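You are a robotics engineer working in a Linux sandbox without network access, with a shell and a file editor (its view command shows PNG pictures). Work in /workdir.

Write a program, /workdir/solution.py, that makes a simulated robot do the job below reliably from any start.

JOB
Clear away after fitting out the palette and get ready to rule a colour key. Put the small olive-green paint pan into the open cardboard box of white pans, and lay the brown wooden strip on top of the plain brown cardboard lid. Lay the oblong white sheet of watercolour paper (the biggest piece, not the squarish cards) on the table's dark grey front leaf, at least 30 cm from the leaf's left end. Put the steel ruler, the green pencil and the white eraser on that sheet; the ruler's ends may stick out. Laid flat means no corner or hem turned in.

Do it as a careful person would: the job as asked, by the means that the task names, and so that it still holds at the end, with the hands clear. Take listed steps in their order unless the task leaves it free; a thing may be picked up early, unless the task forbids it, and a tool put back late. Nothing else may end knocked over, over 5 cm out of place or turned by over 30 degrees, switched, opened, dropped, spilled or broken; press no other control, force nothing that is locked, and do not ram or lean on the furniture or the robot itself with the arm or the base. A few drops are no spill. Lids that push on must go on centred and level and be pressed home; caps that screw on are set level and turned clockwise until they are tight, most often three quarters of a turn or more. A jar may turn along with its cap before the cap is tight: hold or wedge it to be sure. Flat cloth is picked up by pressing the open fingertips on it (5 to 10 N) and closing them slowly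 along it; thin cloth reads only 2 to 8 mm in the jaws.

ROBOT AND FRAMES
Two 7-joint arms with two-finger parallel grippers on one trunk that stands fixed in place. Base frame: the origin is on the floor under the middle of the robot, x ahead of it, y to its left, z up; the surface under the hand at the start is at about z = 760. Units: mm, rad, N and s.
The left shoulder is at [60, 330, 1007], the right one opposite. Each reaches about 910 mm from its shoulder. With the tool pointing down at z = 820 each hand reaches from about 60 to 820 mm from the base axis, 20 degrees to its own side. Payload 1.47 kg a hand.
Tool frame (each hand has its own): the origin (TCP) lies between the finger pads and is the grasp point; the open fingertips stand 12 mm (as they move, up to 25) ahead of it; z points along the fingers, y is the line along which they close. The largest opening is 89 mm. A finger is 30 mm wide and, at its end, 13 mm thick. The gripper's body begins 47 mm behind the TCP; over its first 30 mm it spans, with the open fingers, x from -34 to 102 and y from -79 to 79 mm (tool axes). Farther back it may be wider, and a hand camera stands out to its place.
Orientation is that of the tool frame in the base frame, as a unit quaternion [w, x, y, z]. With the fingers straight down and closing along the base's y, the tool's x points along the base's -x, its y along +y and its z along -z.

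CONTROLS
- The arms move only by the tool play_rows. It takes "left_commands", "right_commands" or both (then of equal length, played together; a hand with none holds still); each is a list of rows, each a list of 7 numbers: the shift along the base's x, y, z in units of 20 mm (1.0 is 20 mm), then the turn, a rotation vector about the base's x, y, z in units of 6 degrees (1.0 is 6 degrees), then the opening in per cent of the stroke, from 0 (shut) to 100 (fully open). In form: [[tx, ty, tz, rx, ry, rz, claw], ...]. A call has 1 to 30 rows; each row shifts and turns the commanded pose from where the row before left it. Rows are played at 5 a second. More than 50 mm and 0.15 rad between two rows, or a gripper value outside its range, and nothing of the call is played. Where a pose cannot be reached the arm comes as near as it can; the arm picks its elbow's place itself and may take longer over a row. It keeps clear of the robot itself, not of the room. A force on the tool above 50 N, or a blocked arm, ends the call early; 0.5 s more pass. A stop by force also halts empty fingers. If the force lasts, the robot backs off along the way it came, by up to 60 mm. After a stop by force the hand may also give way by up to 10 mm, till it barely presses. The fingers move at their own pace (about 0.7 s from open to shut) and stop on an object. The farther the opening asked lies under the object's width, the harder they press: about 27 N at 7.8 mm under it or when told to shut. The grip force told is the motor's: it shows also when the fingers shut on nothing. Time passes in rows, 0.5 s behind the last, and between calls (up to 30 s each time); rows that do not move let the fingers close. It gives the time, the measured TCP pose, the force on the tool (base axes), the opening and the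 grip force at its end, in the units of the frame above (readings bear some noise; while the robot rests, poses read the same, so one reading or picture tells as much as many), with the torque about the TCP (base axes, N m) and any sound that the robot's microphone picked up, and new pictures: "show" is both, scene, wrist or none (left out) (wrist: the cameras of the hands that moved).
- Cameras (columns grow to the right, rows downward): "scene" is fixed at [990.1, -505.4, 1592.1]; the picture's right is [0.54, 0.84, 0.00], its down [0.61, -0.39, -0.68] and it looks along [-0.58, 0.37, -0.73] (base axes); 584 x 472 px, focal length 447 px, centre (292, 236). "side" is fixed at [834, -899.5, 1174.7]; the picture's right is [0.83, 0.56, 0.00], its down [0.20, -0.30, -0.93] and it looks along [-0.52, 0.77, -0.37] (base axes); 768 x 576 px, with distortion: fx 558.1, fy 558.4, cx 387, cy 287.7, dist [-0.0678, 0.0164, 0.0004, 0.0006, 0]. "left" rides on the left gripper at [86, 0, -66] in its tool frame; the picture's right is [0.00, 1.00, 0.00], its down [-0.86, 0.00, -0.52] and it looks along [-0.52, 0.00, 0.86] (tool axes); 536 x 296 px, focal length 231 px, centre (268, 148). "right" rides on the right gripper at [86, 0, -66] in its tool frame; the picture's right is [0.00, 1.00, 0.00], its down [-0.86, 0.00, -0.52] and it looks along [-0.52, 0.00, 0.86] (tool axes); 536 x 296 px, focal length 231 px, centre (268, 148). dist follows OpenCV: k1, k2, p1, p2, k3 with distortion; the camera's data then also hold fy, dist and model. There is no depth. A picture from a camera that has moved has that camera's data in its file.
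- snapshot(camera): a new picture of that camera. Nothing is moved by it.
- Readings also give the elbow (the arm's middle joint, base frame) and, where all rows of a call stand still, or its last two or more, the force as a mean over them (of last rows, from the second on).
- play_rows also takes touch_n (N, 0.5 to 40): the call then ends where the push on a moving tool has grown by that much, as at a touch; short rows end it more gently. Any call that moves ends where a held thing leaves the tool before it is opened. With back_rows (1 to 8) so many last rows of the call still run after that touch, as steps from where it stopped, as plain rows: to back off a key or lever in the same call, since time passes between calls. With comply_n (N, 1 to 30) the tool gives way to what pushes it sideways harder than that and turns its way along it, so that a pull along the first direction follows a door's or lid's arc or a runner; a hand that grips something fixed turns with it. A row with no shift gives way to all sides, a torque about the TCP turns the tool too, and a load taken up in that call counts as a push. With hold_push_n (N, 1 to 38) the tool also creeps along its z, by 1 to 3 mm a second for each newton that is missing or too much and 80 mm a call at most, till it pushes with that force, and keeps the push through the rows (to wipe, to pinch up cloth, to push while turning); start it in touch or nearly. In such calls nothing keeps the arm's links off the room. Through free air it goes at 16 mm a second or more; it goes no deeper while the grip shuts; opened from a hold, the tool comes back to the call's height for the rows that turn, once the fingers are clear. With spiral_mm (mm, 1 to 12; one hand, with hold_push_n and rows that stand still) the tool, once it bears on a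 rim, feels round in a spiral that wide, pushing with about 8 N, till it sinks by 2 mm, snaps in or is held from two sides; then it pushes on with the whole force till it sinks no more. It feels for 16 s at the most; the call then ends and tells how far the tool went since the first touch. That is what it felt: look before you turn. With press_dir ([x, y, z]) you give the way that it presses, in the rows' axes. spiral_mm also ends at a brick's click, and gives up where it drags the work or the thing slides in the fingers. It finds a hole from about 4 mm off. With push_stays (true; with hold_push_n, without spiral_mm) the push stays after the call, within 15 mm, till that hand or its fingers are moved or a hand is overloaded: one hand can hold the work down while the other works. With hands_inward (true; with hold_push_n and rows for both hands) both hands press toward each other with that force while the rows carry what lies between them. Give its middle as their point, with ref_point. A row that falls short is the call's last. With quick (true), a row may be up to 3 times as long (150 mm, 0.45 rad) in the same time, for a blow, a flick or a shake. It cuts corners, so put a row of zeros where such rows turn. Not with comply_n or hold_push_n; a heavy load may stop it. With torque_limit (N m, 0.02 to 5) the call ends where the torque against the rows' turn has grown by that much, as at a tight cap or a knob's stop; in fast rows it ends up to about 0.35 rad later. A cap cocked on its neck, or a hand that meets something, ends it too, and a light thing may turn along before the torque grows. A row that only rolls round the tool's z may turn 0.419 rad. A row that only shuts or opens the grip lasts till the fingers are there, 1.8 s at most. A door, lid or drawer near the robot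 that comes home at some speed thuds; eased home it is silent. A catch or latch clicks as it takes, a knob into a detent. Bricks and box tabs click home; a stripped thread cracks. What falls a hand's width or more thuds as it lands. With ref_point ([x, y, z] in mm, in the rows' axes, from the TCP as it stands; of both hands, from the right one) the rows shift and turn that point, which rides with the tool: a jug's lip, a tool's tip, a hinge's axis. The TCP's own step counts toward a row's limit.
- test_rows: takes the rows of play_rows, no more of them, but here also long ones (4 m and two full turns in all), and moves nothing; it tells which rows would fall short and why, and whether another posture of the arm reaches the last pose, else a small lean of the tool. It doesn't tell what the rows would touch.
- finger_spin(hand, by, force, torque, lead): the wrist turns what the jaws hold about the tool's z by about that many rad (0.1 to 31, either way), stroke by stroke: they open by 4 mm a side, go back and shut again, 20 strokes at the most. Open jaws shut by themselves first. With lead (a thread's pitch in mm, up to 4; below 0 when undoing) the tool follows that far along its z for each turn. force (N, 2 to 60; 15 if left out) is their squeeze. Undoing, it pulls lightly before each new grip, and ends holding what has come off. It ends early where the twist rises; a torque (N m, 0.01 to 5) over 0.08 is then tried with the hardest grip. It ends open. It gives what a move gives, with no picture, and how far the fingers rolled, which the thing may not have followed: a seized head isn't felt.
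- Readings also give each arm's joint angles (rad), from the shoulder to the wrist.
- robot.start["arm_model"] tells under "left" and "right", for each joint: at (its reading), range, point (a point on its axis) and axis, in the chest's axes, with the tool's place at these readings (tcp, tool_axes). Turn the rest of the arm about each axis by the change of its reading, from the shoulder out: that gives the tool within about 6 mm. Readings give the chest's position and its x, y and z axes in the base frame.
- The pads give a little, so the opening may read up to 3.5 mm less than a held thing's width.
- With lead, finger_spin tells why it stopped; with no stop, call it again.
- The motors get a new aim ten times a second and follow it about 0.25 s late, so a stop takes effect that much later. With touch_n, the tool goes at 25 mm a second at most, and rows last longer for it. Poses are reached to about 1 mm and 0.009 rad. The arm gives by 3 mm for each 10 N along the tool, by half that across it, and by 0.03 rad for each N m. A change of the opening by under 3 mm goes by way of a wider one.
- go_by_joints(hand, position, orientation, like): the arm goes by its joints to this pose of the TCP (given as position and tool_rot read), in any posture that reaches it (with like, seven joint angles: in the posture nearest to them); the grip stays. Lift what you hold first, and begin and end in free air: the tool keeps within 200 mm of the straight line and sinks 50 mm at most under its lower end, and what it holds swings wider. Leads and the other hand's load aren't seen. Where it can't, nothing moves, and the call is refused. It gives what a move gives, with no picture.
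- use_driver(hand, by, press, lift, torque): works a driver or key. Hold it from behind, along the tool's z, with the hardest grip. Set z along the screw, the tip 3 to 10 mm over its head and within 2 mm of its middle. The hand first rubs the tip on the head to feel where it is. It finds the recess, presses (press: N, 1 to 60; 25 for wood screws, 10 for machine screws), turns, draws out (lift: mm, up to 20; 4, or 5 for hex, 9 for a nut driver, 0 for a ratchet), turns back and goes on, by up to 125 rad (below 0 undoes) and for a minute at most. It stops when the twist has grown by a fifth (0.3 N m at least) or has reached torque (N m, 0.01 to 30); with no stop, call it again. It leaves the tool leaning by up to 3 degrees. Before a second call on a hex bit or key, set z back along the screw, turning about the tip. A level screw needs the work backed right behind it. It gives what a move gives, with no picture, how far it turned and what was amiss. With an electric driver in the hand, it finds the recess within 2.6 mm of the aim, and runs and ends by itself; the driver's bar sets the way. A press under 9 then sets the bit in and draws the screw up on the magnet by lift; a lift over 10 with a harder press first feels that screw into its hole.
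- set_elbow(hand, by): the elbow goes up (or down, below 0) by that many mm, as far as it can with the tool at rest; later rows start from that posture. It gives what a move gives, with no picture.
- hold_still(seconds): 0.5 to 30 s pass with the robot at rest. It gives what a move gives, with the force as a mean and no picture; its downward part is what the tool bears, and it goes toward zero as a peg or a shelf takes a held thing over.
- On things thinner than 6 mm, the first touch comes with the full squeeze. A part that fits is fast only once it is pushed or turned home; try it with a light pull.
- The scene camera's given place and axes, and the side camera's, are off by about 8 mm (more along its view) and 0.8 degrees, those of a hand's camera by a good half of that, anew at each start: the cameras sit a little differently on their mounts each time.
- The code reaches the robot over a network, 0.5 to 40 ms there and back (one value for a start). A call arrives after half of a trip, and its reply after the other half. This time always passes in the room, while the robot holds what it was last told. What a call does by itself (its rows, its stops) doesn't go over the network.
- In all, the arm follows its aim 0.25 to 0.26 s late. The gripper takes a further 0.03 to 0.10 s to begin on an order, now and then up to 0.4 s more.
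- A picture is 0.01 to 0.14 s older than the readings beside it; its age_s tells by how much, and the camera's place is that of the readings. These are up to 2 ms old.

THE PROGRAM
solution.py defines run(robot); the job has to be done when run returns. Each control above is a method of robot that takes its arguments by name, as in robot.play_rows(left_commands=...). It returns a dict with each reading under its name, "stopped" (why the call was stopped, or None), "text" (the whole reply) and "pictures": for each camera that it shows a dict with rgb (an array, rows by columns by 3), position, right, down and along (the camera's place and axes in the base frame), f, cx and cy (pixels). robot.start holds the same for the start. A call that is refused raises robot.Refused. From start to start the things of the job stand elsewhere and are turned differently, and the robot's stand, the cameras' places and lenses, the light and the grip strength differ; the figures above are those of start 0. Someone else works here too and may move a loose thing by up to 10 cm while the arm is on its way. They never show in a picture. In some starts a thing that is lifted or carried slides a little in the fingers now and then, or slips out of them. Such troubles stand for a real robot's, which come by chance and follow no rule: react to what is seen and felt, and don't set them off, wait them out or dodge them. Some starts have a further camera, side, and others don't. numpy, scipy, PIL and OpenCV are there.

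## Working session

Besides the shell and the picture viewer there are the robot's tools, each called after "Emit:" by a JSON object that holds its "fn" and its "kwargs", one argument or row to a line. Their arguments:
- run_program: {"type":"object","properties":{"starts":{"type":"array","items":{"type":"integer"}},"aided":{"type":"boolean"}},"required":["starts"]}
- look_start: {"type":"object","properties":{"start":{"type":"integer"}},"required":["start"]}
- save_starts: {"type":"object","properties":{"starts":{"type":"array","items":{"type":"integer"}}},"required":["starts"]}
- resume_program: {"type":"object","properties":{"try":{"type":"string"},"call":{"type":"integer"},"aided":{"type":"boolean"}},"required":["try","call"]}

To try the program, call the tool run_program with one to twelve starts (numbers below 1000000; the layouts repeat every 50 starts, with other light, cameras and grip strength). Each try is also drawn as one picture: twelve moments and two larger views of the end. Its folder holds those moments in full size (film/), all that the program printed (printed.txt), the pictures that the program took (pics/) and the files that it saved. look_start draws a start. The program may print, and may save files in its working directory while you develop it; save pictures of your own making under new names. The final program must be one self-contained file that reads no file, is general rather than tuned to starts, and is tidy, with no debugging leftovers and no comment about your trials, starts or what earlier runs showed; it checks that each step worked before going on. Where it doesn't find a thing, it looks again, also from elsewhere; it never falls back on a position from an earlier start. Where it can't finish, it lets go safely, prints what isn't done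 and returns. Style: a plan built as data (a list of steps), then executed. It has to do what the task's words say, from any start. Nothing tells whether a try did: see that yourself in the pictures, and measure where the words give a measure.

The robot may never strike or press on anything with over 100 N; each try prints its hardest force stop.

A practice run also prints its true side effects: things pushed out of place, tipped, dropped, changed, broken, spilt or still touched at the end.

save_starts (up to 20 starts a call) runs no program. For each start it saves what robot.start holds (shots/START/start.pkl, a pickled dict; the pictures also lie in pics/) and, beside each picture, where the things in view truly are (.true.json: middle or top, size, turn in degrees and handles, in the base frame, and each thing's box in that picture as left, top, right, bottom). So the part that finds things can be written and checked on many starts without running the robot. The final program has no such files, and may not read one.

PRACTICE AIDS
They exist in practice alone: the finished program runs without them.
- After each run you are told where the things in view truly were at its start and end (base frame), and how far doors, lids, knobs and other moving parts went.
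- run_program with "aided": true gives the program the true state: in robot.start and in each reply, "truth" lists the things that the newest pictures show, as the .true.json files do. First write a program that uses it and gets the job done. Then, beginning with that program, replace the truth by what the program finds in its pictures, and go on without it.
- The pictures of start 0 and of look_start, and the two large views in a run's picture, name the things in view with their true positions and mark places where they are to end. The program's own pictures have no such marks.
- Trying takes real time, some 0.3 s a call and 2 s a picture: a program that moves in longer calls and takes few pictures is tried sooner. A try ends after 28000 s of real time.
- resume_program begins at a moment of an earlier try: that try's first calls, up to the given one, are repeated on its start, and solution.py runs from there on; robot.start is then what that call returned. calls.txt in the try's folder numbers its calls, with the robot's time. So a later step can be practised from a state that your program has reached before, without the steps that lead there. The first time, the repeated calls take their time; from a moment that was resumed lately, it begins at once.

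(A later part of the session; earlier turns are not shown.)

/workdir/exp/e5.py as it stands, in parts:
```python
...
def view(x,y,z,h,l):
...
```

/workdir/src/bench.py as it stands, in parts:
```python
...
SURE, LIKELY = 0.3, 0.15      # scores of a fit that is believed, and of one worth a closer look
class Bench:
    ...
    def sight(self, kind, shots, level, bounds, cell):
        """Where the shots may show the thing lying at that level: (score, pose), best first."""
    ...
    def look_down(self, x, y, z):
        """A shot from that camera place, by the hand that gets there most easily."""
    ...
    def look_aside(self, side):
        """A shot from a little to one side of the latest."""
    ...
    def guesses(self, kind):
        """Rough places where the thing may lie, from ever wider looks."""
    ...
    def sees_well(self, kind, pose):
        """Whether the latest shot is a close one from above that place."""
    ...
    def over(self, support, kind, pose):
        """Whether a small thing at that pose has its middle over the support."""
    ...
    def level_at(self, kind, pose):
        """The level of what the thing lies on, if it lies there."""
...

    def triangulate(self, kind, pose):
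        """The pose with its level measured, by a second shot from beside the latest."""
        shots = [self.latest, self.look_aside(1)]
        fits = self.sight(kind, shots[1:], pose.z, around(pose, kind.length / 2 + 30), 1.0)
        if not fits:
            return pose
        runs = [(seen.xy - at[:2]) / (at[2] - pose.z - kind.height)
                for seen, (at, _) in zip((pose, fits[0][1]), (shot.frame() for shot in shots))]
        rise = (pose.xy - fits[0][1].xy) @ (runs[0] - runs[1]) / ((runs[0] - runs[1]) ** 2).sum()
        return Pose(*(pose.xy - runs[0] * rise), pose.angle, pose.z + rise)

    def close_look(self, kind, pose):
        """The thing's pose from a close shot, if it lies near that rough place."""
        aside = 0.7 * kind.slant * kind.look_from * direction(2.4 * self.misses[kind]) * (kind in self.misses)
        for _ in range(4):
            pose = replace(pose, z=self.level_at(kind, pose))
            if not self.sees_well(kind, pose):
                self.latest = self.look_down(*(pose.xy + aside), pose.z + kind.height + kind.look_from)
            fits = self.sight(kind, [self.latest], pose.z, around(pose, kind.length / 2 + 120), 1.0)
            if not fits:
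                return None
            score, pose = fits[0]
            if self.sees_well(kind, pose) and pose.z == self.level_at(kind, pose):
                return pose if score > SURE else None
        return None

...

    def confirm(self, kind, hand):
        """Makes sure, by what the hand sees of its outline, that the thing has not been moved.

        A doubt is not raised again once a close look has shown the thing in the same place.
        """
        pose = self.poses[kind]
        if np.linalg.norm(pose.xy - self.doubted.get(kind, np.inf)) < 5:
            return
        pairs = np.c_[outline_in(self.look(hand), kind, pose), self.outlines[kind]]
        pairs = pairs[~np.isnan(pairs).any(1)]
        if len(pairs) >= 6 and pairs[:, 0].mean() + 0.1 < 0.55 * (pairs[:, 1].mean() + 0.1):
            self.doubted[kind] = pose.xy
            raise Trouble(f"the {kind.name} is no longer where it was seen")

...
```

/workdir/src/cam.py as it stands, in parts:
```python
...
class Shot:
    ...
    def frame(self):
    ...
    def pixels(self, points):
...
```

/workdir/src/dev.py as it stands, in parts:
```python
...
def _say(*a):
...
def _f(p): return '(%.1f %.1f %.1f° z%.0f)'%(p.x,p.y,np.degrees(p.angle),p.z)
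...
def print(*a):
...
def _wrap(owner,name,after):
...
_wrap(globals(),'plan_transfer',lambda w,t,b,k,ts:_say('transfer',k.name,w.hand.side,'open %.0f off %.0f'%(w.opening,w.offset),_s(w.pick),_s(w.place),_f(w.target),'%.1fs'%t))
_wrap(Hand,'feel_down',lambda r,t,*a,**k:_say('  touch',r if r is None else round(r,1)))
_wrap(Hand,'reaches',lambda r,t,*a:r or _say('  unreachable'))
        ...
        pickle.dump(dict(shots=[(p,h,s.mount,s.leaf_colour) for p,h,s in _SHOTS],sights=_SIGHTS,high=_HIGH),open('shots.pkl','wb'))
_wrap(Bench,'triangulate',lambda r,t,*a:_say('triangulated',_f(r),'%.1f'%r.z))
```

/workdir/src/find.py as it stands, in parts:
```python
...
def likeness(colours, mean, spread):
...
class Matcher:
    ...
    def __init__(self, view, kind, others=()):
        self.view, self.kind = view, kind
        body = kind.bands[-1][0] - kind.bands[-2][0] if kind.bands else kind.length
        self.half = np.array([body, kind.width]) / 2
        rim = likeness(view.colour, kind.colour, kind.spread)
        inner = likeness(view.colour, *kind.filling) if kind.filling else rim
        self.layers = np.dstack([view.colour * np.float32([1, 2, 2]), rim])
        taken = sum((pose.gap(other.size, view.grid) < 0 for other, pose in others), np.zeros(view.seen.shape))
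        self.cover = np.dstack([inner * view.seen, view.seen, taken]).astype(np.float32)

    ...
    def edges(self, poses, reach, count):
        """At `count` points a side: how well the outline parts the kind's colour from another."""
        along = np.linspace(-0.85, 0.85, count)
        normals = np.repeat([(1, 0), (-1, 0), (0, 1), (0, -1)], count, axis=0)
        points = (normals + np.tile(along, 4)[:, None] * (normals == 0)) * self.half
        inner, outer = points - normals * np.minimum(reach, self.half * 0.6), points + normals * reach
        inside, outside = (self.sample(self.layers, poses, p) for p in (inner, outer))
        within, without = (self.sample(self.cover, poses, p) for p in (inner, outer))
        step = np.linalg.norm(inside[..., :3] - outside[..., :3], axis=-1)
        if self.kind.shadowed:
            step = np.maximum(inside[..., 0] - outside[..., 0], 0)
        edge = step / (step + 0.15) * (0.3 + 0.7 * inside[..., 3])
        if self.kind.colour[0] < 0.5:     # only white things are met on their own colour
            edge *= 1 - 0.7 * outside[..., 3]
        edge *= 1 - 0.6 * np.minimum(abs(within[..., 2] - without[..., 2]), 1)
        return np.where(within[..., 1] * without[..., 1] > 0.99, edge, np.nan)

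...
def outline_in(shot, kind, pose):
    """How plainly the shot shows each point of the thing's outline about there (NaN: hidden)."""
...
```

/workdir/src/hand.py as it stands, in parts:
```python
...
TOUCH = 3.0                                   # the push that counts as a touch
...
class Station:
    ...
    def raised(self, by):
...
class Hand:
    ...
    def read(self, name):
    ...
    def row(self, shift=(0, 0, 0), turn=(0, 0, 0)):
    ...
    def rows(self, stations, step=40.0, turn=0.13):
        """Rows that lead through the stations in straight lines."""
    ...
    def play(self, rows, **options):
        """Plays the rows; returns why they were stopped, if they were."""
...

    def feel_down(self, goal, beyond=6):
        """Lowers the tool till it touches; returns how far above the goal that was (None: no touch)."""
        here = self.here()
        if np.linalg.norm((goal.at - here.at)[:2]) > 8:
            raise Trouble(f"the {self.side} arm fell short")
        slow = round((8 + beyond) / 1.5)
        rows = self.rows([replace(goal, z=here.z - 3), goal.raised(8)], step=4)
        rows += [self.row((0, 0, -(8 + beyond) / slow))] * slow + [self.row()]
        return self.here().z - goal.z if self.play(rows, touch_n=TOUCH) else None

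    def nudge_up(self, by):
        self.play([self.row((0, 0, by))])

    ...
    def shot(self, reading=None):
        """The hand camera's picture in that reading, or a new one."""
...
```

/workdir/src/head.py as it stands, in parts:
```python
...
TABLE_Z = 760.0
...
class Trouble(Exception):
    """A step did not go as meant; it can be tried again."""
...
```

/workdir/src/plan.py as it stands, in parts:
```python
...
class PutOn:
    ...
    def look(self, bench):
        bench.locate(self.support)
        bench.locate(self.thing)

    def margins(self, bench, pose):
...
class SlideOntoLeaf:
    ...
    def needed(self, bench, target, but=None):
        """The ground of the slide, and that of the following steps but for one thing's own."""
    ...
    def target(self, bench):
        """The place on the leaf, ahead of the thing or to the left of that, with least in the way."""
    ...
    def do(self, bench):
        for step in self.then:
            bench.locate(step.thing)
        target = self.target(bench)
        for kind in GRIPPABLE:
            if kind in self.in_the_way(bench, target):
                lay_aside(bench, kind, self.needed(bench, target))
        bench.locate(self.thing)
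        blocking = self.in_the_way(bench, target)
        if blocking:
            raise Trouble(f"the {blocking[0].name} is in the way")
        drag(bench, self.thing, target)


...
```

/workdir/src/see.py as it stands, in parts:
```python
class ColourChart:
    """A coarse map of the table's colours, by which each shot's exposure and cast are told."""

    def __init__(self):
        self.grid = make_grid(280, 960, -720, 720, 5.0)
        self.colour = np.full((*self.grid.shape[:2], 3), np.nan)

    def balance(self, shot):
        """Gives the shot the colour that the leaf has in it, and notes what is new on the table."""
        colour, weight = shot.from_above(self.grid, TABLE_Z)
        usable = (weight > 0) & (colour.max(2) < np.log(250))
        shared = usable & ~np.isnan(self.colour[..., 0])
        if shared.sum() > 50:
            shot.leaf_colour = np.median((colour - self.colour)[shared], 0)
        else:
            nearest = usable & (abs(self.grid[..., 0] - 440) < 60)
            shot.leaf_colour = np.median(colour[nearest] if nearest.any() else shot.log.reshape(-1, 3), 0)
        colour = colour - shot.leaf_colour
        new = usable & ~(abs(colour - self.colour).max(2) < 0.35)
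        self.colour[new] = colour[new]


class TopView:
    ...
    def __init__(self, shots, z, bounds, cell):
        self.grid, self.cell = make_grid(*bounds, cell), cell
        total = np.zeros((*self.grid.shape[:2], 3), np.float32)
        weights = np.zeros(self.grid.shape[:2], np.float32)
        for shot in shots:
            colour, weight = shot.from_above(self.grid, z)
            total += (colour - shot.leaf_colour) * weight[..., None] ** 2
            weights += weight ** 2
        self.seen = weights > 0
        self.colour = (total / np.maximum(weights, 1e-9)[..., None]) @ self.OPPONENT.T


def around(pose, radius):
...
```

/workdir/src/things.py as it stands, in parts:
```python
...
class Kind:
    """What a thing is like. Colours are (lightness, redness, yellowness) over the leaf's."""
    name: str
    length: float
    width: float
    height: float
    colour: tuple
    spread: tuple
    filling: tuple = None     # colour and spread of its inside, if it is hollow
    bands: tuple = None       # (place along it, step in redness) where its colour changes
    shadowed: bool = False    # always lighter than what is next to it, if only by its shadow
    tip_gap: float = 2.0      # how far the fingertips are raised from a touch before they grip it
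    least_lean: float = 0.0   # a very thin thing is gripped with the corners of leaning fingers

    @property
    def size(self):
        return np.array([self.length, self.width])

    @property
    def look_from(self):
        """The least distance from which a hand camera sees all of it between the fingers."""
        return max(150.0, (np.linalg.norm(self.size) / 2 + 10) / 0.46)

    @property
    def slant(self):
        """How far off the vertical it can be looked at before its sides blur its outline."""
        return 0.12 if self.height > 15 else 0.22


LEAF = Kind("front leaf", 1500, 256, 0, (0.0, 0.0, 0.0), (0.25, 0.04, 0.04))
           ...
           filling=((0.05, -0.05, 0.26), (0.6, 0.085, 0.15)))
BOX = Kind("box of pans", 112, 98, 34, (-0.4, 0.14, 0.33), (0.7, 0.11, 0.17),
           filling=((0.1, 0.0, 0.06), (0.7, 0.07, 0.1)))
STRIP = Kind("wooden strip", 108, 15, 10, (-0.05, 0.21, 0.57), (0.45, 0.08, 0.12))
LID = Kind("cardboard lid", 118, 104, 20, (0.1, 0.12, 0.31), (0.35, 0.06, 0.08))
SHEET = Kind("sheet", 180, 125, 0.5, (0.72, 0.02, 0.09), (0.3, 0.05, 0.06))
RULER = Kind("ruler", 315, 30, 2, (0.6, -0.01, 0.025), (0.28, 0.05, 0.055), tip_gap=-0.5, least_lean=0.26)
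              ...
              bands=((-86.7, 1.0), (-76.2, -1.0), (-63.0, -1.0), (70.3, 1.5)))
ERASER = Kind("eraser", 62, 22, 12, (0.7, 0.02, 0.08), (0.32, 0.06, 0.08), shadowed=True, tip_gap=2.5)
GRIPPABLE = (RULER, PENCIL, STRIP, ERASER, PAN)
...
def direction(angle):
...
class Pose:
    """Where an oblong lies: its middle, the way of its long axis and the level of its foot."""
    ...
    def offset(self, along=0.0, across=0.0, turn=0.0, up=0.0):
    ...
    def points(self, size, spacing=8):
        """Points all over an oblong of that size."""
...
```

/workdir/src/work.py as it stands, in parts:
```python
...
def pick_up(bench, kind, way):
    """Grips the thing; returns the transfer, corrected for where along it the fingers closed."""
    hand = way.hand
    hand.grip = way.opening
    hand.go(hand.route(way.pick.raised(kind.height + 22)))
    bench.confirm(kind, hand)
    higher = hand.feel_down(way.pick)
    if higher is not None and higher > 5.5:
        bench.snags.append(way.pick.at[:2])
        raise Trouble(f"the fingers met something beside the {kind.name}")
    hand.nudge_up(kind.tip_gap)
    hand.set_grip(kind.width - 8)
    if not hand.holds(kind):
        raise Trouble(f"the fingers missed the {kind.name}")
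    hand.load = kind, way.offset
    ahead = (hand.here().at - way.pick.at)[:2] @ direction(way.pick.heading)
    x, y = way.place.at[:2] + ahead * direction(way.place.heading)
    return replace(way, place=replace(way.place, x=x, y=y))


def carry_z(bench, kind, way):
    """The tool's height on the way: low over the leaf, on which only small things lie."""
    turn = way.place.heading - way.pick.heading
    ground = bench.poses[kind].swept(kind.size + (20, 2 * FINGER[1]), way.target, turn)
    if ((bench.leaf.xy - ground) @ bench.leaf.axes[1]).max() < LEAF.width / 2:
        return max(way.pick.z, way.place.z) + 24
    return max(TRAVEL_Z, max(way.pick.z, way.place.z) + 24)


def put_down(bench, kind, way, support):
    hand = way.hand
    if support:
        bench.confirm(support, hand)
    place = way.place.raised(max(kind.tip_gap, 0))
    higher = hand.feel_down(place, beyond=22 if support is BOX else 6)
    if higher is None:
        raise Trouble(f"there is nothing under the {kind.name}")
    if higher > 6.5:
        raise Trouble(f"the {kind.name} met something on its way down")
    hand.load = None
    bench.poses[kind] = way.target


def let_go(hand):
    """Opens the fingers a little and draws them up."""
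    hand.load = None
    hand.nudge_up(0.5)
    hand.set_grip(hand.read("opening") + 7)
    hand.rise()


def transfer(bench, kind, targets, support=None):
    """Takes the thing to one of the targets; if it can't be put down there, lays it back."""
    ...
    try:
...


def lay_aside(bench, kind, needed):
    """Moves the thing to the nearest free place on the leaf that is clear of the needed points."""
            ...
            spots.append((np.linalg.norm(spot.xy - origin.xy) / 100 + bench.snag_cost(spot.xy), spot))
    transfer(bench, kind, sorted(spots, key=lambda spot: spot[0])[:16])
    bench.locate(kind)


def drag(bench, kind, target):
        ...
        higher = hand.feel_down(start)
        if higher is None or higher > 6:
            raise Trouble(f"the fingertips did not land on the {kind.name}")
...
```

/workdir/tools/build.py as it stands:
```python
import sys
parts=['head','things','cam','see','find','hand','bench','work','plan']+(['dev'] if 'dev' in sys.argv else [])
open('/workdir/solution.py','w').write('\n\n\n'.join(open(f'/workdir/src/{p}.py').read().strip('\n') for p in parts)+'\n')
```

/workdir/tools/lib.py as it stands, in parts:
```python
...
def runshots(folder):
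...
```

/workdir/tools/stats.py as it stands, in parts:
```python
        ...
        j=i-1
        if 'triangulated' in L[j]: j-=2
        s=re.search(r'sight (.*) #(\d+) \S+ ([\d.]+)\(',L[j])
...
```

```bash
cd /workdir/tools && python3 - <<'E'
from lib import *
for r,n,y,x in (('014_start56',63,165-0,1290-1072),('014_start56',49,150,200),('014_start63',48,150,250),('014_start57',48,150,230)):
    S,d=runshots(r); s=S[n]
    p=[Pose(*f[0][1:]) for name,sh,l,b,c,f in d['sights'] if name=='sheet' and sh==[n]][0]
    uv=s.pixels(np.c_[p.points(SHEET.size-10),np.full(len(p.points(SHEET.size-10)),760)]).astype(int); px=s.rgb[uv[:,1],uv[:,0]]
    print(r,n,np.percentile(px,[25,50,75],axis=0).tolist(),np.exp(s.leaf_colour)-6)
E
```

```text
014_start56 63 [[233.0, 234.0, 219.0], [254.0, 254.0, 240.0], [255.0, 255.0, 250.0]] [120.04 120.55 119.77]
014_start56 49 [[229.5, 231.75, 220.75], [250.0, 249.0, 237.0], [255.0, 255.0, 245.0]] [112.57 113.13 112.6 ]
014_start63 48 [[193.0, 197.75, 187.0], [216.0, 214.5, 201.0], [224.0, 223.0, 208.25]] [100.15 100.38 100.31]
014_start57 48 [[192.0, 200.0, 195.0], [225.0, 225.5, 211.0], [237.0, 237.0, 222.0]] [ 97.06  98.38 100.31]
```

```bash
cd /workdir && python3 - <<'E'
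def sub(f,a,b):
    s=open(f'src/{f}.py').read(); assert s.count(a)==1,(f,a,s.count(a)); open(f'src/{f}.py','w').write(s.replace(a,b))
def between(f,a,b,new):
    s=open(f'src/{f}.py').read(); i=s.index(a); j=s.index(b,i); open(f'src/{f}.py','w').write(s[:i]+new+s[j:])
sub('things','(-0.4, 0.14, 0.33), (0.7, 0.11, 0.17)','(-0.55, 0.14, 0.31), (0.7, 0.11, 0.17)')
sub('things','(0.1, 0.12, 0.31), (0.35, 0.06, 0.08)','(0.08, 0.13, 0.31), (0.38, 0.06, 0.08)')
sub('things','(-0.05, 0.21, 0.57)','(-0.05, 0.22, 0.58)')
sub('things','(0.72, 0.02, 0.09), (0.3, 0.05, 0.06))','(0.75, 0.02, 0.085), (0.32, 0.055, 0.065), give=-2.2)')
sub('things','(0.7, 0.02, 0.08), (0.32, 0.06, 0.08)','(0.74, 0.02, 0.08), (0.32, 0.065, 0.08)')
sub('things','''           filling=((0.1, 0.0, 0.06), (0.7, 0.07, 0.1)))''','''           filling=((0.1, 0.0, 0.06), (0.7, 0.07, 0.1)), give=22.0)''')
sub('things','''gripped with the corners of leaning fingers
''','''gripped with the corners of leaning fingers
    give: float = 6.0         # how far under its top a load may feel for it (below 0: it bears no push)
''')
sub('things','''    @property
    def look_from''','''    @property
    def white(self):
        return self.colour[0] > 0.5

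    @property
    def look_from''')
sub('see','''        total = np.zeros((*self.grid.shape[:2], 3), np.float32)''','''        total = np.zeros((*self.grid.shape[:2], 4), np.float32)''')
sub('see','''            total += (colour - shot.leaf_colour) * weight[..., None] ** 2
''','''            total += np.dstack([colour - shot.leaf_colour, colour.max(2) > BURNT]) * weight[..., None] ** 2
''')
sub('see','''        self.colour = (total / np.maximum(weights, 1e-9)[..., None]) @ self.OPPONENT.T
''','''        mean = total / np.maximum(weights, 1e-9)[..., None]
        self.colour, self.burnt = mean[..., :3] @ self.OPPONENT.T, mean[..., 3]
''')
sub('see','(colour.max(2) < np.log(250))','(colour.max(2) < BURNT)')
sub('see','class ColourChart:','BURNT = np.log(256)      # above this log colour a pixel is too bright to show its hue\n\n\nclass ColourChart:')
sub('find','''        rim = likeness(view.colour, kind.colour, kind.spread)
''','''        rim = np.maximum(likeness(view.colour, kind.colour, kind.spread), 0.85 * view.burnt * kind.white)
''')
sub('find','if self.kind.colour[0] < 0.5:     #','if not self.kind.white:     #')
between('hand','    def feel_down','    def nudge_up','''    def feel_down(self, goal, beyond=6.0):
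        """Lowers the tool till it touches or is that far under the goal; returns its height over the goal."""
        here = self.here()
        if np.linalg.norm((goal.at - here.at)[:2]) > 8:
            raise Trouble(f"the {self.side} arm fell short")
        for stations, step in (([replace(goal, z=here.z - 3), goal.raised(7)], 4.0),
                               ([goal.raised(4), goal.raised(-beyond)], 1.5)):
            if self.play(self.rows(stations, step) + [self.row()], touch_n=TOUCH):
                break
        return self.here().z - goal.z

''')
between('bench','    def close_look','    def confirm','''    def close_look(self, kind, guess):
        """The thing's pose from a close shot, if it is seen there; the farther off, the plainer it must be."""
        aside = 0.7 * kind.slant * kind.look_from * direction(2.4 * self.misses[kind]) * (kind in self.misses)
        pose = guess
        for _ in range(4):
            pose = replace(pose, z=self.level_at(kind, pose))
            if not self.sees_well(kind, pose):
                self.latest = self.look_down(*(pose.xy + aside), pose.z + kind.height + kind.look_from)
            fits = [(score - min(np.linalg.norm(fit.xy - guess.xy) / 300, 0.2), fit) for score, fit
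                    in self.sight(kind, [self.latest], pose.z, around(pose, kind.length / 2 + 120), 1.0)]
            if not fits:
                return None
            score, pose = max(fits, key=lambda fit: fit[0])
            if self.sees_well(kind, pose) and pose.z == self.level_at(kind, pose):
                return pose if score > SURE else None
        return None

    def level_in_box(self, kind, pose):
        """The level that was felt when the thing was laid there, or else one measured by a second shot."""
        laid = self.poses.get(kind)
        if laid and laid.z > TABLE_Z and np.linalg.norm(laid.xy - pose.xy) < 6:
            return laid.z
        shots = [self.latest, self.look_aside(1.5)]
        fits = self.sight(kind, shots[1:], pose.z, around(pose, kind.length / 2 + 30), 1.0)
        if not fits:
            return pose.z
        first, second = ((seen.xy - at[:2]) / (at[2] - pose.z - kind.height)
                         for seen, (at, _) in zip((pose, fits[0][1]), (shot.frame() for shot in shots)))
        return pose.z + (pose.xy - fits[0][1].xy) @ (first - second) / ((first - second) ** 2).sum()

    def locate(self, kind):
        """Looks at the thing from close by, wherever it now is, and notes its pose."""
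        for guess in self.guesses(kind):
            pose = self.close_look(kind, guess)
            if pose:
                self.outlines[kind] = outline_in(self.latest, kind, pose)
                if self.over(BOX, kind, pose):
                    pose = replace(pose, z=self.level_in_box(kind, pose))
                self.poses[kind] = pose
                return pose
            self.latest = None
            self.misses[kind] += 1
        raise Trouble(f"the {kind.name} is not to be seen")

''')
between('bench','    def triangulate','    def close_look','')
sub('work','corrected for where along it the fingers closed','corrected for where on it the fingers closed')
sub('work','''    higher = hand.feel_down(way.pick)
    if higher is not None and higher > 5.5:
''','''    if hand.feel_down(way.pick) > 5.5:
''')
between('work','    ahead = (hand.here()','def carry_z','''    off = hand.here().at - way.pick.at
    x, y = way.place.at[:2] + off[:2] @ direction(way.pick.heading) * direction(way.place.heading)
    return replace(way, place=replace(way.place, x=x, y=y, z=way.place.z + off[2]))


''')
between('work','def put_down','def let_go','''def put_down(bench, kind, way, support):
    """Lowers the thing onto the support; over one that would slide under a push it stops just short."""
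    hand = way.hand
    if support is not LEAF:
        bench.confirm(support, hand)
    higher = hand.feel_down(way.place, support.give)
    if support.give > 0 and higher < 1.5 - support.give:
        raise Trouble(f"there is nothing under the {kind.name}")
    if higher > 6.5:
        raise Trouble(f"the {kind.name} met something on its way down")
    hand.load = None
    bench.poses[kind] = way.target.offset(up=min(higher, 4))


''')
sub('work','def transfer(bench, kind, targets, support=None):','def transfer(bench, kind, targets, support):')
sub('work','key=lambda spot: spot[0])[:16])','key=lambda spot: spot[0])[:16], LEAF)')
sub('work','''        if higher is None or higher > 6:''','''        if not -4.5 < higher < 6:''')
sub('plan','lay_aside(bench, kind, self.needed(bench, target))','lay_aside(bench, kind, self.needed(bench, target, kind))')
sub('plan','''        bench.locate(self.support)
        bench.locate(self.thing)
''','''        for kind in (*self.beside, self.support, self.thing):
            bench.locate(kind)
''')
sub('dev',"_wrap(Bench,'triangulate',lambda r,t,*a:_say('triangulated',_f(r),'%.1f'%r.z))","_wrap(Bench,'level_in_box',lambda r,t,*a:_say('level','%.1f'%r))")
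sub('dev',"r if r is None else round(r,1)","round(r,1)")
E
sed -i "s/        if 'triangulated' in L\[j\]: j-=2//" tools/stats.py
python3 tools/build.py dev && python3 -c "import solution"
```

```text
(no output)
```

```bash
cd /workdir && sed -i 's/way.target.offset(up=min(higher, 4))/way.target/' src/work.py && python3 tools/build.py dev
```

```text
(no output)
```

Emit:
{"fn": "run_program", "kwargs": {
  "starts": [65,66,67,68,69,70,71,72,73,74]
}}

```text
start 65: the program ran to its end; ended at 345 s after 199 calls; force stops 0; side effects: none; picture: runs/017_start65/film.png
truly, at the start (base frame, mm): full pan middle [555.0, -154.0, 765.0], turned 92.0 degrees; cardboard box middle [760.0, -370.0, 779.0], turned 171.0 degrees; wooden strip middle [670.0, -179.0, 767.0], turned 78.0 degrees; cardboard box lid middle [788.0, -153.0, 772.0], turned -6.0 degrees; watercolour paper sheet middle [795.0, 150.0, 760.0]; table front leaf top [491.0, -200.0, 760.0], turned -90.0 degrees; steel ruler middle [660.0, 150.0, 761.0], turned -90.0 degrees; pencil middle [571.0, 230.0, 764.0], turned -82.0 degrees; eraser middle [390.0, 301.0, 766.0], turned -22.0 degrees; full pan middle [735.0, -335.0, 789.0], turned -96.0 degrees
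truly, at the end (base frame, mm): full pan middle [749.0, -380.0, 789.0], turned 81.0 degrees; cardboard box middle [760.0, -370.0, 779.0], turned 171.0 degrees; wooden strip middle [788.0, -153.0, 787.0], turned 44.0 degrees; cardboard box lid middle [788.0, -153.0, 772.0], turned -6.0 degrees; watercolour paper sheet middle [489.0, 149.0, 760.0]; table front leaf top [491.0, -200.0, 760.0], turned -90.0 degrees; steel ruler middle [488.0, 151.0, 762.0], turned -92.0 degrees; pencil middle [525.0, 147.0, 764.0], turned -91.0 degrees; eraser middle [450.0, 150.0, 766.0], turned -91.0 degrees; sponge middle [706.0, 427.0, 776.0]; full pan middle [721.0, -400.0, 769.0], turned 173.0 degrees; full pan middle [732.0, -379.0, 779.0], turned 172.0 degrees; kitchen scale middle [750.0, 550.0, 769.0], turned -90.0 degrees; full pan middle [726.0, -365.0, 769.0], turned 170.0 degrees
truly, parts that move: kitchen scale tare button slides from 0 (shut) to 2 (open) mm: -0 at the start, -0 to -0 on the way, -0 at the end; paper tin lid turns from 0 (shut) to 150 (open) degrees: -0 at the start, -0 to -0 on the way, -0 at the end
144 sheet on the front leaf: the ruler slipped out of the fingers
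345 All done.

start 66: the program ran to its end; ended at 376 s after 216 calls; force stops 0; side effects: none; picture: runs/017_start66/film.png
truly, at the start (base frame, mm): full pan middle [401.0, -297.0, 765.0], turned -45.0 degrees; cardboard box middle [749.0, -355.0, 779.0], turned -142.0 degrees; wooden strip middle [787.0, -181.0, 767.0], turned 154.0 degrees; cardboard box lid middle [703.0, -48.0, 772.0], turned 6.0 degrees; watercolour paper sheet middle [795.0, 200.0, 760.0]; table front leaf top [491.0, -150.0, 760.0], turned -90.0 degrees; steel ruler middle [651.0, 219.0, 761.0], turned 86.0 degrees; pencil middle [518.0, -44.0, 764.0], turned -151.0 degrees; eraser middle [572.0, 311.0, 766.0], turned 44.0 degrees; full pan middle [707.0, -349.0, 789.0], turned -50.0 degrees; half pan middle [711.0, -328.0, 779.0], turned -52.0 degrees; full pan middle [700.0, -349.0, 769.0], turned -143.0 degrees; full pan middle [735.0, -314.0, 789.0], turned -51.0 degrees; full pan middle [732.0, -313.0, 779.0], turned -52.0 degrees; full pan middle [718.0, -355.0, 779.0], turned -142.0 degrees; half pan middle [752.0, -325.0, 789.0], turned -140.0 degrees
truly, at the end (base frame, mm): full pan middle [747.0, -371.0, 789.0], turned -52.0 degrees; cardboard box middle [749.0, -355.0, 779.0], turned -142.0 degrees; wooden strip middle [703.0, -49.0, 787.0], turned -123.0 degrees; cardboard box lid middle [703.0, -48.0, 772.0], turned 6.0 degrees; watercolour paper sheet middle [491.0, 201.0, 760.0]; table front leaf top [491.0, -150.0, 760.0], turned -90.0 degrees; steel ruler middle [490.0, 201.0, 762.0], turned 91.0 degrees; pencil middle [530.0, 201.0, 764.0], turned -89.0 degrees; eraser middle [450.0, 200.0, 766.0], turned 91.0 degrees; sponge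 middle [706.0, 477.0, 776.0]; full pan middle [707.0, -349.0, 789.0], turned -50.0 degrees; full pan middle [700.0, -349.0, 769.0], turned -143.0 degrees; full pan middle [718.0, -355.0, 779.0], turned -142.0 degrees; full pan middle [722.0, -377.0, 769.0], turned -143.0 degrees; half pan middle [711.0, -328.0, 779.0], turned -52.0 degrees; full pan middle [736.0, -382.0, 779.0], turned -142.0 degrees
truly, parts that move: paper tin lid turns from 0 (shut) to 150 (open) degrees: -0 at the start, -0 to -0 on the way, -0 at the end; kitchen scale tare button slides from 0 (shut) to 2 (open) mm: -0 at the start, -0 to -0 on the way, -0 at the end
173 sheet on the front leaf: the eraser slipped out of the fingers
232 ruler on the sheet: the ruler slipped out of the fingers
376 All done.

start 67: the program ran to its end; ended at 351 s after 203 calls; force stops 0; side effects: none; picture: runs/017_start67/film.png
truly, at the start (base frame, mm): full pan middle [436.0, -18.0, 765.0], turned 61.0 degrees; cardboard box middle [587.0, -218.0, 779.0], turned -111.0 degrees; wooden strip middle [585.0, -50.0, 767.0], turned -90.0 degrees; cardboard box lid middle [676.0, -46.0, 772.0], turned -162.0 degrees; watercolour paper sheet middle [695.0, 250.0, 760.0]; table front leaf top [391.0, -100.0, 760.0], turned -90.0 degrees; steel ruler middle [536.0, 212.0, 762.0], turned 95.0 degrees; pencil middle [362.0, 292.0, 764.0], turned 127.0 degrees; eraser middle [421.0, 47.0, 766.0], turned -13.0 degrees; full pan middle [553.0, -190.0, 789.0], turned -19.0 degrees; full pan middle [550.0, -192.0, 779.0], turned -20.0 degrees; half pan middle [540.0, -215.0, 779.0], turned -20.0 degrees; full pan middle [547.0, -235.0, 789.0], turned -18.0 degrees; half pan middle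 [573.0, -191.0, 789.0], turned -108.0 degrees; full pan middle [565.0, -174.0, 769.0], turned -110.0 degrees; full pan middle [561.0, -234.0, 779.0], turned -110.0 degrees
truly, at the end (base frame, mm): full pan middle [596.0, -237.0, 789.0], turned 160.0 degrees; cardboard box middle [587.0, -218.0, 779.0], turned -111.0 degrees; wooden strip middle [678.0, -47.0, 787.0], turned -112.0 degrees; cardboard box lid middle [676.0, -46.0, 772.0], turned -162.0 degrees; watercolour paper sheet middle [392.0, 274.0, 760.0]; table front leaf top [391.0, -100.0, 760.0], turned -90.0 degrees; steel ruler middle [393.0, 274.0, 762.0], turned 90.0 degrees; pencil middle [432.0, 275.0, 764.0], turned 90.0 degrees; eraser middle [357.0, 273.0, 766.0], turned -91.0 degrees; sponge middle [606.0, 527.0, 776.0]; full pan middle [547.0, -235.0, 789.0], turned -18.0 degrees; kitchen scale middle [650.0, 650.0, 769.0], turned -90.0 degrees; full pan middle [561.0, -234.0, 779.0], turned -110.0 degrees; paint tube middle [700.0, -474.0, 769.0], turned -87.0 degrees; half pan middle [540.0, -215.0, 779.0], turned -20.0 degrees; paint tube middle [702.0, -533.0, 769.0], turned -89.0 degrees
truly, parts that move: kitchen scale tare button slides from 0 (shut) to 2 (open) mm: -0 at the start, -0 to -0 on the way, -0 at the end; mixing flap turns from 0 (shut) to 184 (open) degrees: 184 at the start, 184 to 184 on the way, 184 at the end; paper tin lid turns from 0 (shut) to 150 (open) degrees: -0 at the start, -0 to -0 on the way, -0 at the end
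208 ruler on the sheet: the ruler is no longer where it was seen
351 All done.

start 68: the program ran to its end; ended at 534 s after 323 calls; force stops 0; side effects: none; picture: runs/017_start68/film.png
truly, at the start (base frame, mm): full pan middle [498.0, -159.0, 765.0], turned 2.0 degrees; cardboard box middle [804.0, -273.0, 779.0], turned 115.0 degrees; wooden strip middle [672.0, -284.0, 767.0], turned -87.0 degrees; cardboard box lid middle [784.0, -115.0, 772.0], turned -168.0 degrees; watercolour paper sheet middle [795.0, 200.0, 760.0]; table front leaf top [491.0, -150.0, 760.0], turned -90.0 degrees; steel ruler middle [664.0, 241.0, 761.0], turned -74.0 degrees; pencil middle [548.0, 374.0, 764.0], turned -63.0 degrees; eraser middle [457.0, 191.0, 766.0], turned -139.0 degrees; full pan middle [757.0, -257.0, 769.0], turned 117.0 degrees; full pan middle [768.0, -278.0, 769.0], turned 117.0 degrees; full pan middle [777.0, -298.0, 769.0], turned 117.0 degrees; full pan middle [781.0, -255.0, 779.0], turned 116.0 degrees; full pan middle [788.0, -278.0, 779.0], turned 116.0 degrees; half pan middle [801.0, -311.0, 789.0], turned -161.0 degrees; full pan middle [791.0, -320.0, 779.0], turned 116.0 degrees
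truly, at the end (base frame, mm): full pan middle [778.0, -270.0, 789.0], turned -65.0 degrees; cardboard box middle [804.0, -273.0, 779.0], turned 115.0 degrees; wooden strip middle [785.0, -115.0, 787.0], turned -118.0 degrees; cardboard box lid middle [784.0, -115.0, 772.0], turned -168.0 degrees; watercolour paper sheet middle [495.0, 252.0, 760.0]; table front leaf top [491.0, -150.0, 760.0], turned -90.0 degrees; steel ruler middle [495.0, 252.0, 762.0], turned -83.0 degrees; pencil middle [533.0, 256.0, 764.0], turned -83.0 degrees; eraser middle [458.0, 247.0, 766.0], turned -83.0 degrees; sponge middle [706.0, 477.0, 776.0]
truly, parts that move: paper tin lid turns from 0 (shut) to 150 (open) degrees: -0 at the start, -0 to -0 on the way, -0 at the end; kitchen scale tare button slides from 0 (shut) to 2 (open) mm: -0 at the start, -0 to -0 on the way, -0 at the end
146 sheet on the front leaf: the ruler slipped out of the fingers
176 sheet on the front leaf: the ruler slipped out of the fingers
534 All done.

start 69: the program ran to its end; ended at 780 s after 464 calls; force stops 0; side effects: none; picture: runs/017_start69/film.png
truly, at the start (base frame, mm): full pan middle [496.0, -380.0, 765.0], turned 11.0 degrees; cardboard box middle [682.0, -355.0, 779.0], turned -66.0 degrees; wooden strip middle [725.0, -240.0, 767.0], turned 161.0 degrees; cardboard box lid middle [740.0, -130.0, 772.0], turned -90.0 degrees; watercolour paper sheet middle [745.0, 150.0, 760.0]; table front leaf top [441.0, -200.0, 760.0], turned -90.0 degrees; steel ruler middle [610.0, 150.0, 761.0], turned -90.0 degrees; pencil middle [509.0, 310.0, 764.0], turned -89.0 degrees; eraser middle [399.0, 19.0, 766.0], turned -39.0 degrees; full pan middle [638.0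, -359.0, 789.0], turned 25.0 degrees; half pan middle [653.0, -345.0, 789.0], turned -64.0 degrees; full pan middle [668.0, -327.0, 789.0], turned 26.0 degrees; half pan middle [686.0, -317.0, 789.0], turned 17.0 degrees; full pan middle [667.0, -361.0, 779.0], turned -65.0 degrees; full pan middle [665.0, -395.0, 789.0], turned 26.0 degrees; half pan middle [655.0, -403.0, 779.0], turned 24.0 degrees
truly, at the end (base frame, mm): full pan middle [703.0, -362.0, 789.0], turned 24.0 degrees; cardboard box middle [682.0, -355.0, 779.0], turned -66.0 degrees; wooden strip middle [741.0, -130.0, 787.0], turned -149.0 degrees; cardboard box lid middle [740.0, -130.0, 772.0], turned -90.0 degrees; watercolour paper sheet middle [444.0, 226.0, 760.0]; table front leaf top [441.0, -200.0, 760.0], turned -90.0 degrees; steel ruler middle [443.0, 227.0, 762.0], turned -94.0 degrees; pencil middle [481.0, 223.0, 764.0], turned -94.0 degrees; eraser middle [404.0, 228.0, 766.0], turned -94.0 degrees; sponge middle [656.0, 427.0, 776.0]; full pan middle [638.0, -359.0, 789.0], turned 25.0 degrees; full pan middle [665.0, -395.0, 789.0], turned 26.0 degrees; half pan middle [653.0, -345.0, 789.0], turned -64.0 degrees; full pan middle [674.0, -385.0, 779.0], turned -66.0 degrees; full pan middle [667.0, -361.0, 779.0], turned -65.0 degrees; kitchen scale middle [700.0, 550.0, 769.0], turned -90.0 degrees
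truly, parts that move: kitchen scale tare button slides from 0 (shut) to 2 (open) mm: -0 at the start, -0 to -0 on the way, -0 at the end; paper tin lid turns from 0 (shut) to 150 (open) degrees: -0 at the start, -0 to -0 on the way, -0 at the end; pan rack spring tab turns from -5 (shut) to 12 (open) degrees: -1.3 at the start, -1.3 to -1.3 on the way, -1.3 at the end; pan rack spring tab turns from -5 (shut) to 12 (open) degrees: -1.3 at the start, -1.3 to -1.3 on the way, -1.3 at the end; pan rack spring tab turns from -5 (shut) to 12 (open) degrees: -1.3 at the start, -1.3 to -1.3 on the way, -1.3 at the end; pan rack spring tab turns from -5 (shut) to 12 (open) degrees: -1.3 at the start, -1.3 to -1.3 on the way, -1.3 at the end; pan rack spring tab turns from -5 (shut) to 12 (open) degrees: -1.3 at the start, -1.3 to -1.3 on the way, -1.3 at the end
353 eraser on the sheet: the eraser is not to be seen
413 eraser on the sheet: the fingers missed the eraser
469 eraser on the sheet: the fingers missed the eraser
498 eraser on the sheet: the fingers missed the eraser
528 eraser on the sheet: the fingers missed the eraser
557 eraser on the sheet: the fingers missed the eraser
615 eraser on the sheet: the fingers missed the eraser
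643 eraser on the sheet: the fingers missed the eraser
673 eraser on the sheet: the fingers missed the eraser
704 eraser on the sheet: the fingers missed the eraser
759 eraser on the sheet: the fingers missed the eraser
780 Not done: eraser on the sheet

start 70: the program ran to its end; ended at 394 s after 230 calls; force stops 0; side effects: none; picture: runs/017_start70/film.png
truly, at the start (base frame, mm): full pan middle [351.0, -167.0, 765.0], turned 92.0 degrees; cardboard box middle [646.0, -315.0, 779.0], turned 129.0 degrees; wooden strip middle [612.0, -222.0, 767.0], turned 179.0 degrees; cardboard box lid middle [615.0, -94.0, 772.0], turned 72.0 degrees; watercolour paper sheet middle [695.0, 200.0, 760.0]; table front leaf top [391.0, -150.0, 760.0], turned -90.0 degrees; steel ruler middle [560.0, 200.0, 761.0], turned -90.0 degrees; pencil middle [394.0, 265.0, 764.0], turned 122.0 degrees; eraser middle [330.0, 10.0, 766.0], turned 145.0 degrees; full pan middle [597.0, -310.0, 769.0], turned 130.0 degrees; full pan middle [619.0, -303.0, 779.0], turned 129.0 degrees; full pan middle [652.0, -273.0, 789.0], turned -139.0 degrees; full pan middle [632.0, -324.0, 779.0], turned 129.0 degrees; full pan middle [612.0, -328.0, 769.0], turned 131.0 degrees; full pan middle [645.0, -284.0, 779.0], turned 129.0 degrees; half pan middle [659.0, -262.0, 779.0], turned -141.0 degrees
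truly, at the end (base frame, mm): full pan middle [622.0, -312.0, 789.0], turned 39.0 degrees; cardboard box middle [646.0, -315.0, 779.0], turned 129.0 degrees; wooden strip middle [615.0, -94.0, 787.0], turned -166.0 degrees; cardboard box lid middle [615.0, -93.0, 772.0], turned 72.0 degrees; watercolour paper sheet middle [392.0, 200.0, 760.0]; table front leaf top [391.0, -150.0, 760.0], turned -90.0 degrees; steel ruler middle [392.0, 200.0, 762.0], turned -91.0 degrees; pencil middle [354.0, 201.0, 764.0], turned 89.0 degrees; eraser middle [429.0, 200.0, 766.0], turned 89.0 degrees; sponge middle [606.0, 477.0, 776.0]; kitchen scale middle [650.0, 600.0, 769.0], turned -90.0 degrees; full pan middle [597.0, -310.0, 769.0], turned 130.0 degrees; full pan middle [644.0, -364.0, 779.0], turned 129.0 degrees; full pan middle [626.0, -346.0, 769.0], turned 131.0 degrees; full pan middle [612.0, -328.0, 769.0], turned 131.0 degrees; half pan middle [652.0, -353.0, 789.0], turned -148.0 degrees
truly, parts that move: kitchen scale tare button slides from 0 (shut) to 2 (open) mm: -0 at the start, -0 to -0 on the way, -0 at the end; paper tin lid turns from 0 (shut) to 150 (open) degrees: -0 at the start, -0 to -0 on the way, -0 at the end
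101 wooden strip on the cardboard lid: the fingers missed the wooden strip
161 sheet on the front leaf: the ruler slipped out of the fingers
394 All done.

start 71: the program ran to its end; ended at 415 s after 246 calls; force stops 0; side effects: none; picture: runs/017_start71/film.png
truly, at the start (base frame, mm): full pan middle [574.0, -239.0, 765.0], turned 17.0 degrees; cardboard box middle [698.0, -289.0, 779.0], turned 21.0 degrees; wooden strip middle [635.0, -150.0, 767.0], turned -90.0 degrees; cardboard box lid middle [731.0, -101.0, 772.0], turned -99.0 degrees; watercolour paper sheet middle [745.0, 150.0, 760.0]; table front leaf top [441.0, -200.0, 760.0], turned -90.0 degrees; steel ruler middle [597.0, 178.0, 761.0], turned 82.0 degrees; pencil middle [430.0, 267.0, 764.0], turned -95.0 degrees; eraser middle [509.0, 249.0, 766.0], turned -1.0 degrees; sponge middle [656.0, 427.0, 776.0]; kitchen scale tare button middle [614.0, 495.0, 779.0], slid to -0.0 (shut 0.0, open 2.0)
truly, at the end (base frame, mm): full pan middle [711.0, -266.0, 788.0], turned -68.0 degrees; cardboard box middle [698.0, -289.0, 779.0], turned 21.0 degrees; wooden strip middle [734.0, -103.0, 787.0], turned -149.0 degrees; cardboard box lid middle [731.0, -101.0, 772.0], turned -99.0 degrees; watercolour paper sheet middle [445.0, 148.0, 760.0]; table front leaf top [441.0, -200.0, 760.0], turned -90.0 degrees; steel ruler middle [446.0, 149.0, 762.0], turned 85.0 degrees; pencil middle [409.0, 151.0, 764.0], turned -95.0 degrees; eraser middle [484.0, 146.0, 766.0], turned -95.0 degrees; kitchen scale tare button middle [614.0, 495.0, 779.0], slid to -0.0 (shut 0.0, open 2.0); sponge middle [656.0, 427.0, 776.0]; kitchen scale middle [700.0, 550.0, 769.0],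 turned -90.0 degrees; full pan middle [663.0, -301.0, 779.0], turned 22.0 degrees; full pan middle [669.0, -302.0, 789.0], turned 114.0 degrees; half pan middle [660.0, -283.0, 789.0], turned 105.0 degrees; full pan middle [680.0, -335.0, 769.0], turned 22.0 degrees
truly, parts that move: kitchen scale tare button slides from 0 (shut) to 2 (open) mm: -0 at the start, -0 to -0 on the way, -0 at the end; paper tin lid turns from 0 (shut) to 150 (open) degrees: -0 at the start, -0 to -0 on the way, -0 at the end
102 wooden strip on the cardboard lid: the wooden strip slipped out of the fingers
166 sheet on the front leaf: the ruler slipped out of the fingers
271 ruler on the sheet: the ruler slipped out of the fingers
415 All done.

start 72: the program ran to its end; ended at 374 s after 230 calls; force stops 0; side effects: none; picture: runs/017_start72/film.png
truly, at the start (base frame, mm): full pan middle [488.0, -362.0, 765.0], turned 68.0 degrees; cardboard box middle [689.0, -368.0, 779.0], turned -46.0 degrees; wooden strip middle [635.0, -100.0, 767.0], turned -90.0 degrees; cardboard box lid middle [721.0, -120.0, 772.0], turned 10.0 degrees; watercolour paper sheet middle [745.0, 200.0, 760.0]; table front leaf top [441.0, -150.0, 760.0], turned -90.0 degrees; steel ruler middle [658.0, 322.0, 761.0], turned -179.0 degrees; pencil middle [480.0, 55.0, 764.0], turned 37.0 degrees; eraser middle [391.0, 410.0, 766.0], turned -131.0 degrees; sponge middle [656.0, 477.0, 776.0]
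truly, at the end (base frame, mm): full pan middle [713.0, -368.0, 789.0], turned 44.0 degrees; cardboard box middle [689.0, -368.0, 779.0], turned -46.0 degrees; wooden strip middle [721.0, -120.0, 787.0], turned -120.0 degrees; cardboard box lid middle [721.0, -120.0, 772.0], turned 10.0 degrees; watercolour paper sheet middle [455.0, 203.0, 760.0]; table front leaf top [441.0, -150.0, 760.0], turned -90.0 degrees; steel ruler middle [450.0, 199.0, 762.0], turned 99.0 degrees; pencil middle [487.0, 207.0, 764.0], turned -81.0 degrees; eraser middle [420.0, 174.0, 766.0], turned 97.0 degrees; kitchen scale tare button middle [614.0, 545.0, 779.0], slid to -0.0 (shut 0.0, open 2.0); sponge middle [656.0, 477.0, 776.0]; full pan middle [649.0, -387.0, 789.0], turned 45.0 degrees; full pan middle [649.0, -390.0, 779.0], turned 44.0 degrees; half pan middle [666.0, -409.0, 779.0], turned 44.0 degrees; half pan middle [659.0, -369.0, 789.0], turned -44.0 degrees; half pan middle [680.0, -422.0, 779.0], turned 44.0 degrees
truly, parts that move: kitchen scale tare button slides from 0 (shut) to 2 (open) mm: -0 at the start, -0 to -0 on the way, -0 at the end; paper tin lid turns from 0 (shut) to 150 (open) degrees: -0 at the start, -0 to -0 on the way, -0 at the end
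196 ruler on the sheet: the ruler slipped out of the fingers
257 pencil on the sheet: the pencil slipped out of the fingers
374 All done.

start 73: the program ran to its end; ended at 381 s after 211 calls; force stops 0; side effects: none; picture: runs/017_start73/film.png
truly, at the start (base frame, mm): full pan middle [504.0, -422.0, 765.0], turned 145.0 degrees; cardboard box middle [634.0, -337.0, 779.0], turned 147.0 degrees; wooden strip middle [586.0, -73.0, 767.0], turned -67.0 degrees; cardboard box lid middle [692.0, -119.0, 772.0], turned -90.0 degrees; watercolour paper sheet middle [695.0, 200.0, 760.0]; table front leaf top [391.0, -150.0, 760.0], turned -90.0 degrees; steel ruler middle [590.0, 253.0, 761.0], turned 87.0 degrees; pencil middle [344.0, 271.0, 764.0], turned -50.0 degrees; eraser middle [386.0, 64.0, 766.0], turned -137.0 degrees; full pan middle [626.0, -295.0, 789.0], turned -120.0 degrees; half pan middle [630.0, -283.0, 779.0], turned -122.0 degrees; full pan middle [624.0, -308.0, 779.0], turned 148.0 degrees; full pan middle [605.0, -334.0, 779.0], turned 148.0 degrees; full pan middle [586.0, -348.0, 769.0], turned 148.0 degrees; full pan middle [605.0, -318.0, 769.0], turned 146.0 degrees
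truly, at the end (base frame, mm): full pan middle [615.0, -343.0, 789.0], turned 57.0 degrees; cardboard box middle [634.0, -337.0, 779.0], turned 147.0 degrees; wooden strip middle [693.0, -119.0, 787.0], turned -40.0 degrees; cardboard box lid middle [692.0, -119.0, 772.0], turned -90.0 degrees; watercolour paper sheet middle [392.0, 201.0, 760.0]; table front leaf top [391.0, -150.0, 760.0], turned -90.0 degrees; steel ruler middle [393.0, 201.0, 762.0], turned 90.0 degrees; pencil middle [356.0, 201.0, 764.0], turned 90.0 degrees; eraser middle [431.0, 198.0, 766.0], turned 90.0 degrees; sponge middle [606.0, 477.0, 776.0]; full pan middle [586.0, -348.0, 769.0], turned 148.0 degrees; full pan middle [606.0, -360.0, 769.0], turned 149.0 degrees; full pan middle [605.0, -334.0, 779.0], turned 148.0 degrees; full pan middle [625.0, -373.0, 769.0], turned 149.0 degrees; full pan middle [623.0, -350.0, 779.0], turned 148.0 degrees; full pan middle [648.0, -384.0, 779.0], turned 148.0 degrees
truly, parts that move: kitchen scale tare button slides from 0 (shut) to 2 (open) mm: -0 at the start, -0 to -0 on the way, -0 at the end; paper tin lid turns from 0 (shut) to 150 (open) degrees: -0 at the start, -0 to -0 on the way, -0 at the end
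145 sheet on the front leaf: the ruler slipped out of the fingers
381 All done.

start 74: the program ran to its end; ended at 337 s after 195 calls; force stops 0; side effects: none; picture: runs/017_start74/film.png
truly, at the start (base frame, mm): full pan middle [555.0, -386.0, 765.0], turned -169.0 degrees; cardboard box middle [648.0, -292.0, 779.0], turned 100.0 degrees; wooden strip middle [620.0, -72.0, 767.0], turned 55.0 degrees; cardboard box lid middle [741.0, -58.0, 772.0], turned -85.0 degrees; watercolour paper sheet middle [745.0, 200.0, 760.0]; table front leaf top [441.0, -150.0, 760.0], turned -90.0 degrees; steel ruler middle [598.0, 205.0, 761.0], turned -85.0 degrees; pencil middle [385.0, -23.0, 764.0], turned 138.0 degrees; eraser middle [416.0, 203.0, 766.0], turned -177.0 degrees; full pan middle [607.0, -264.0, 769.0], turned 101.0 degrees; full pan middle [612.0, -287.0, 769.0], turned 101.0 degrees; full pan middle [630.0, -269.0, 779.0], turned 100.0 degrees; full pan middle [631.0, -293.0, 779.0], turned 100.0 degrees; full pan middle [615.0, -309.0, 769.0], turned 102.0 degrees; half pan middle [634.0, -328.0, 789.0], turned -177.0 degrees; full pan middle [623.0, -334.0, 779.0], turned 100.0 degrees
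truly, at the end (base frame, mm): full pan middle [630.0, -281.0, 789.0], turned -170.0 degrees; cardboard box middle [648.0, -292.0, 779.0], turned 100.0 degrees; wooden strip middle [741.0, -57.0, 787.0], turned 37.0 degrees; cardboard box lid middle [741.0, -58.0, 772.0], turned -85.0 degrees; watercolour paper sheet middle [443.0, 200.0, 760.0]; table front leaf top [441.0, -150.0, 760.0], turned -90.0 degrees; steel ruler middle [441.0, 200.0, 762.0], turned -91.0 degrees; pencil middle [481.0, 201.0, 764.0], turned 90.0 degrees; eraser middle [403.0, 202.0, 766.0], turned -91.0 degrees; sponge middle [656.0, 477.0, 776.0]; full pan middle [623.0, -334.0, 779.0], turned 100.0 degrees; half pan middle [634.0, -328.0, 789.0], turned -177.0 degrees; full pan middle [615.0, -309.0, 769.0], turned 102.0 degrees; full pan middle [634.0, -312.0, 779.0], turned 100.0 degrees; full pan middle [654.0, -322.0, 789.0], turned -168.0 degrees; full pan middle [653.0, -329.0, 779.0], turned 100.0 degrees
truly, parts that move: kitchen scale tare button slides from 0 (shut) to 2 (open) mm: -0 at the start, -0 to -0 on the way, -0 at the end; paper tin lid turns from 0 (shut) to 150 (open) degrees: -0 at the start, -0 to -0 on the way, -0 at the end
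337 All done.
```

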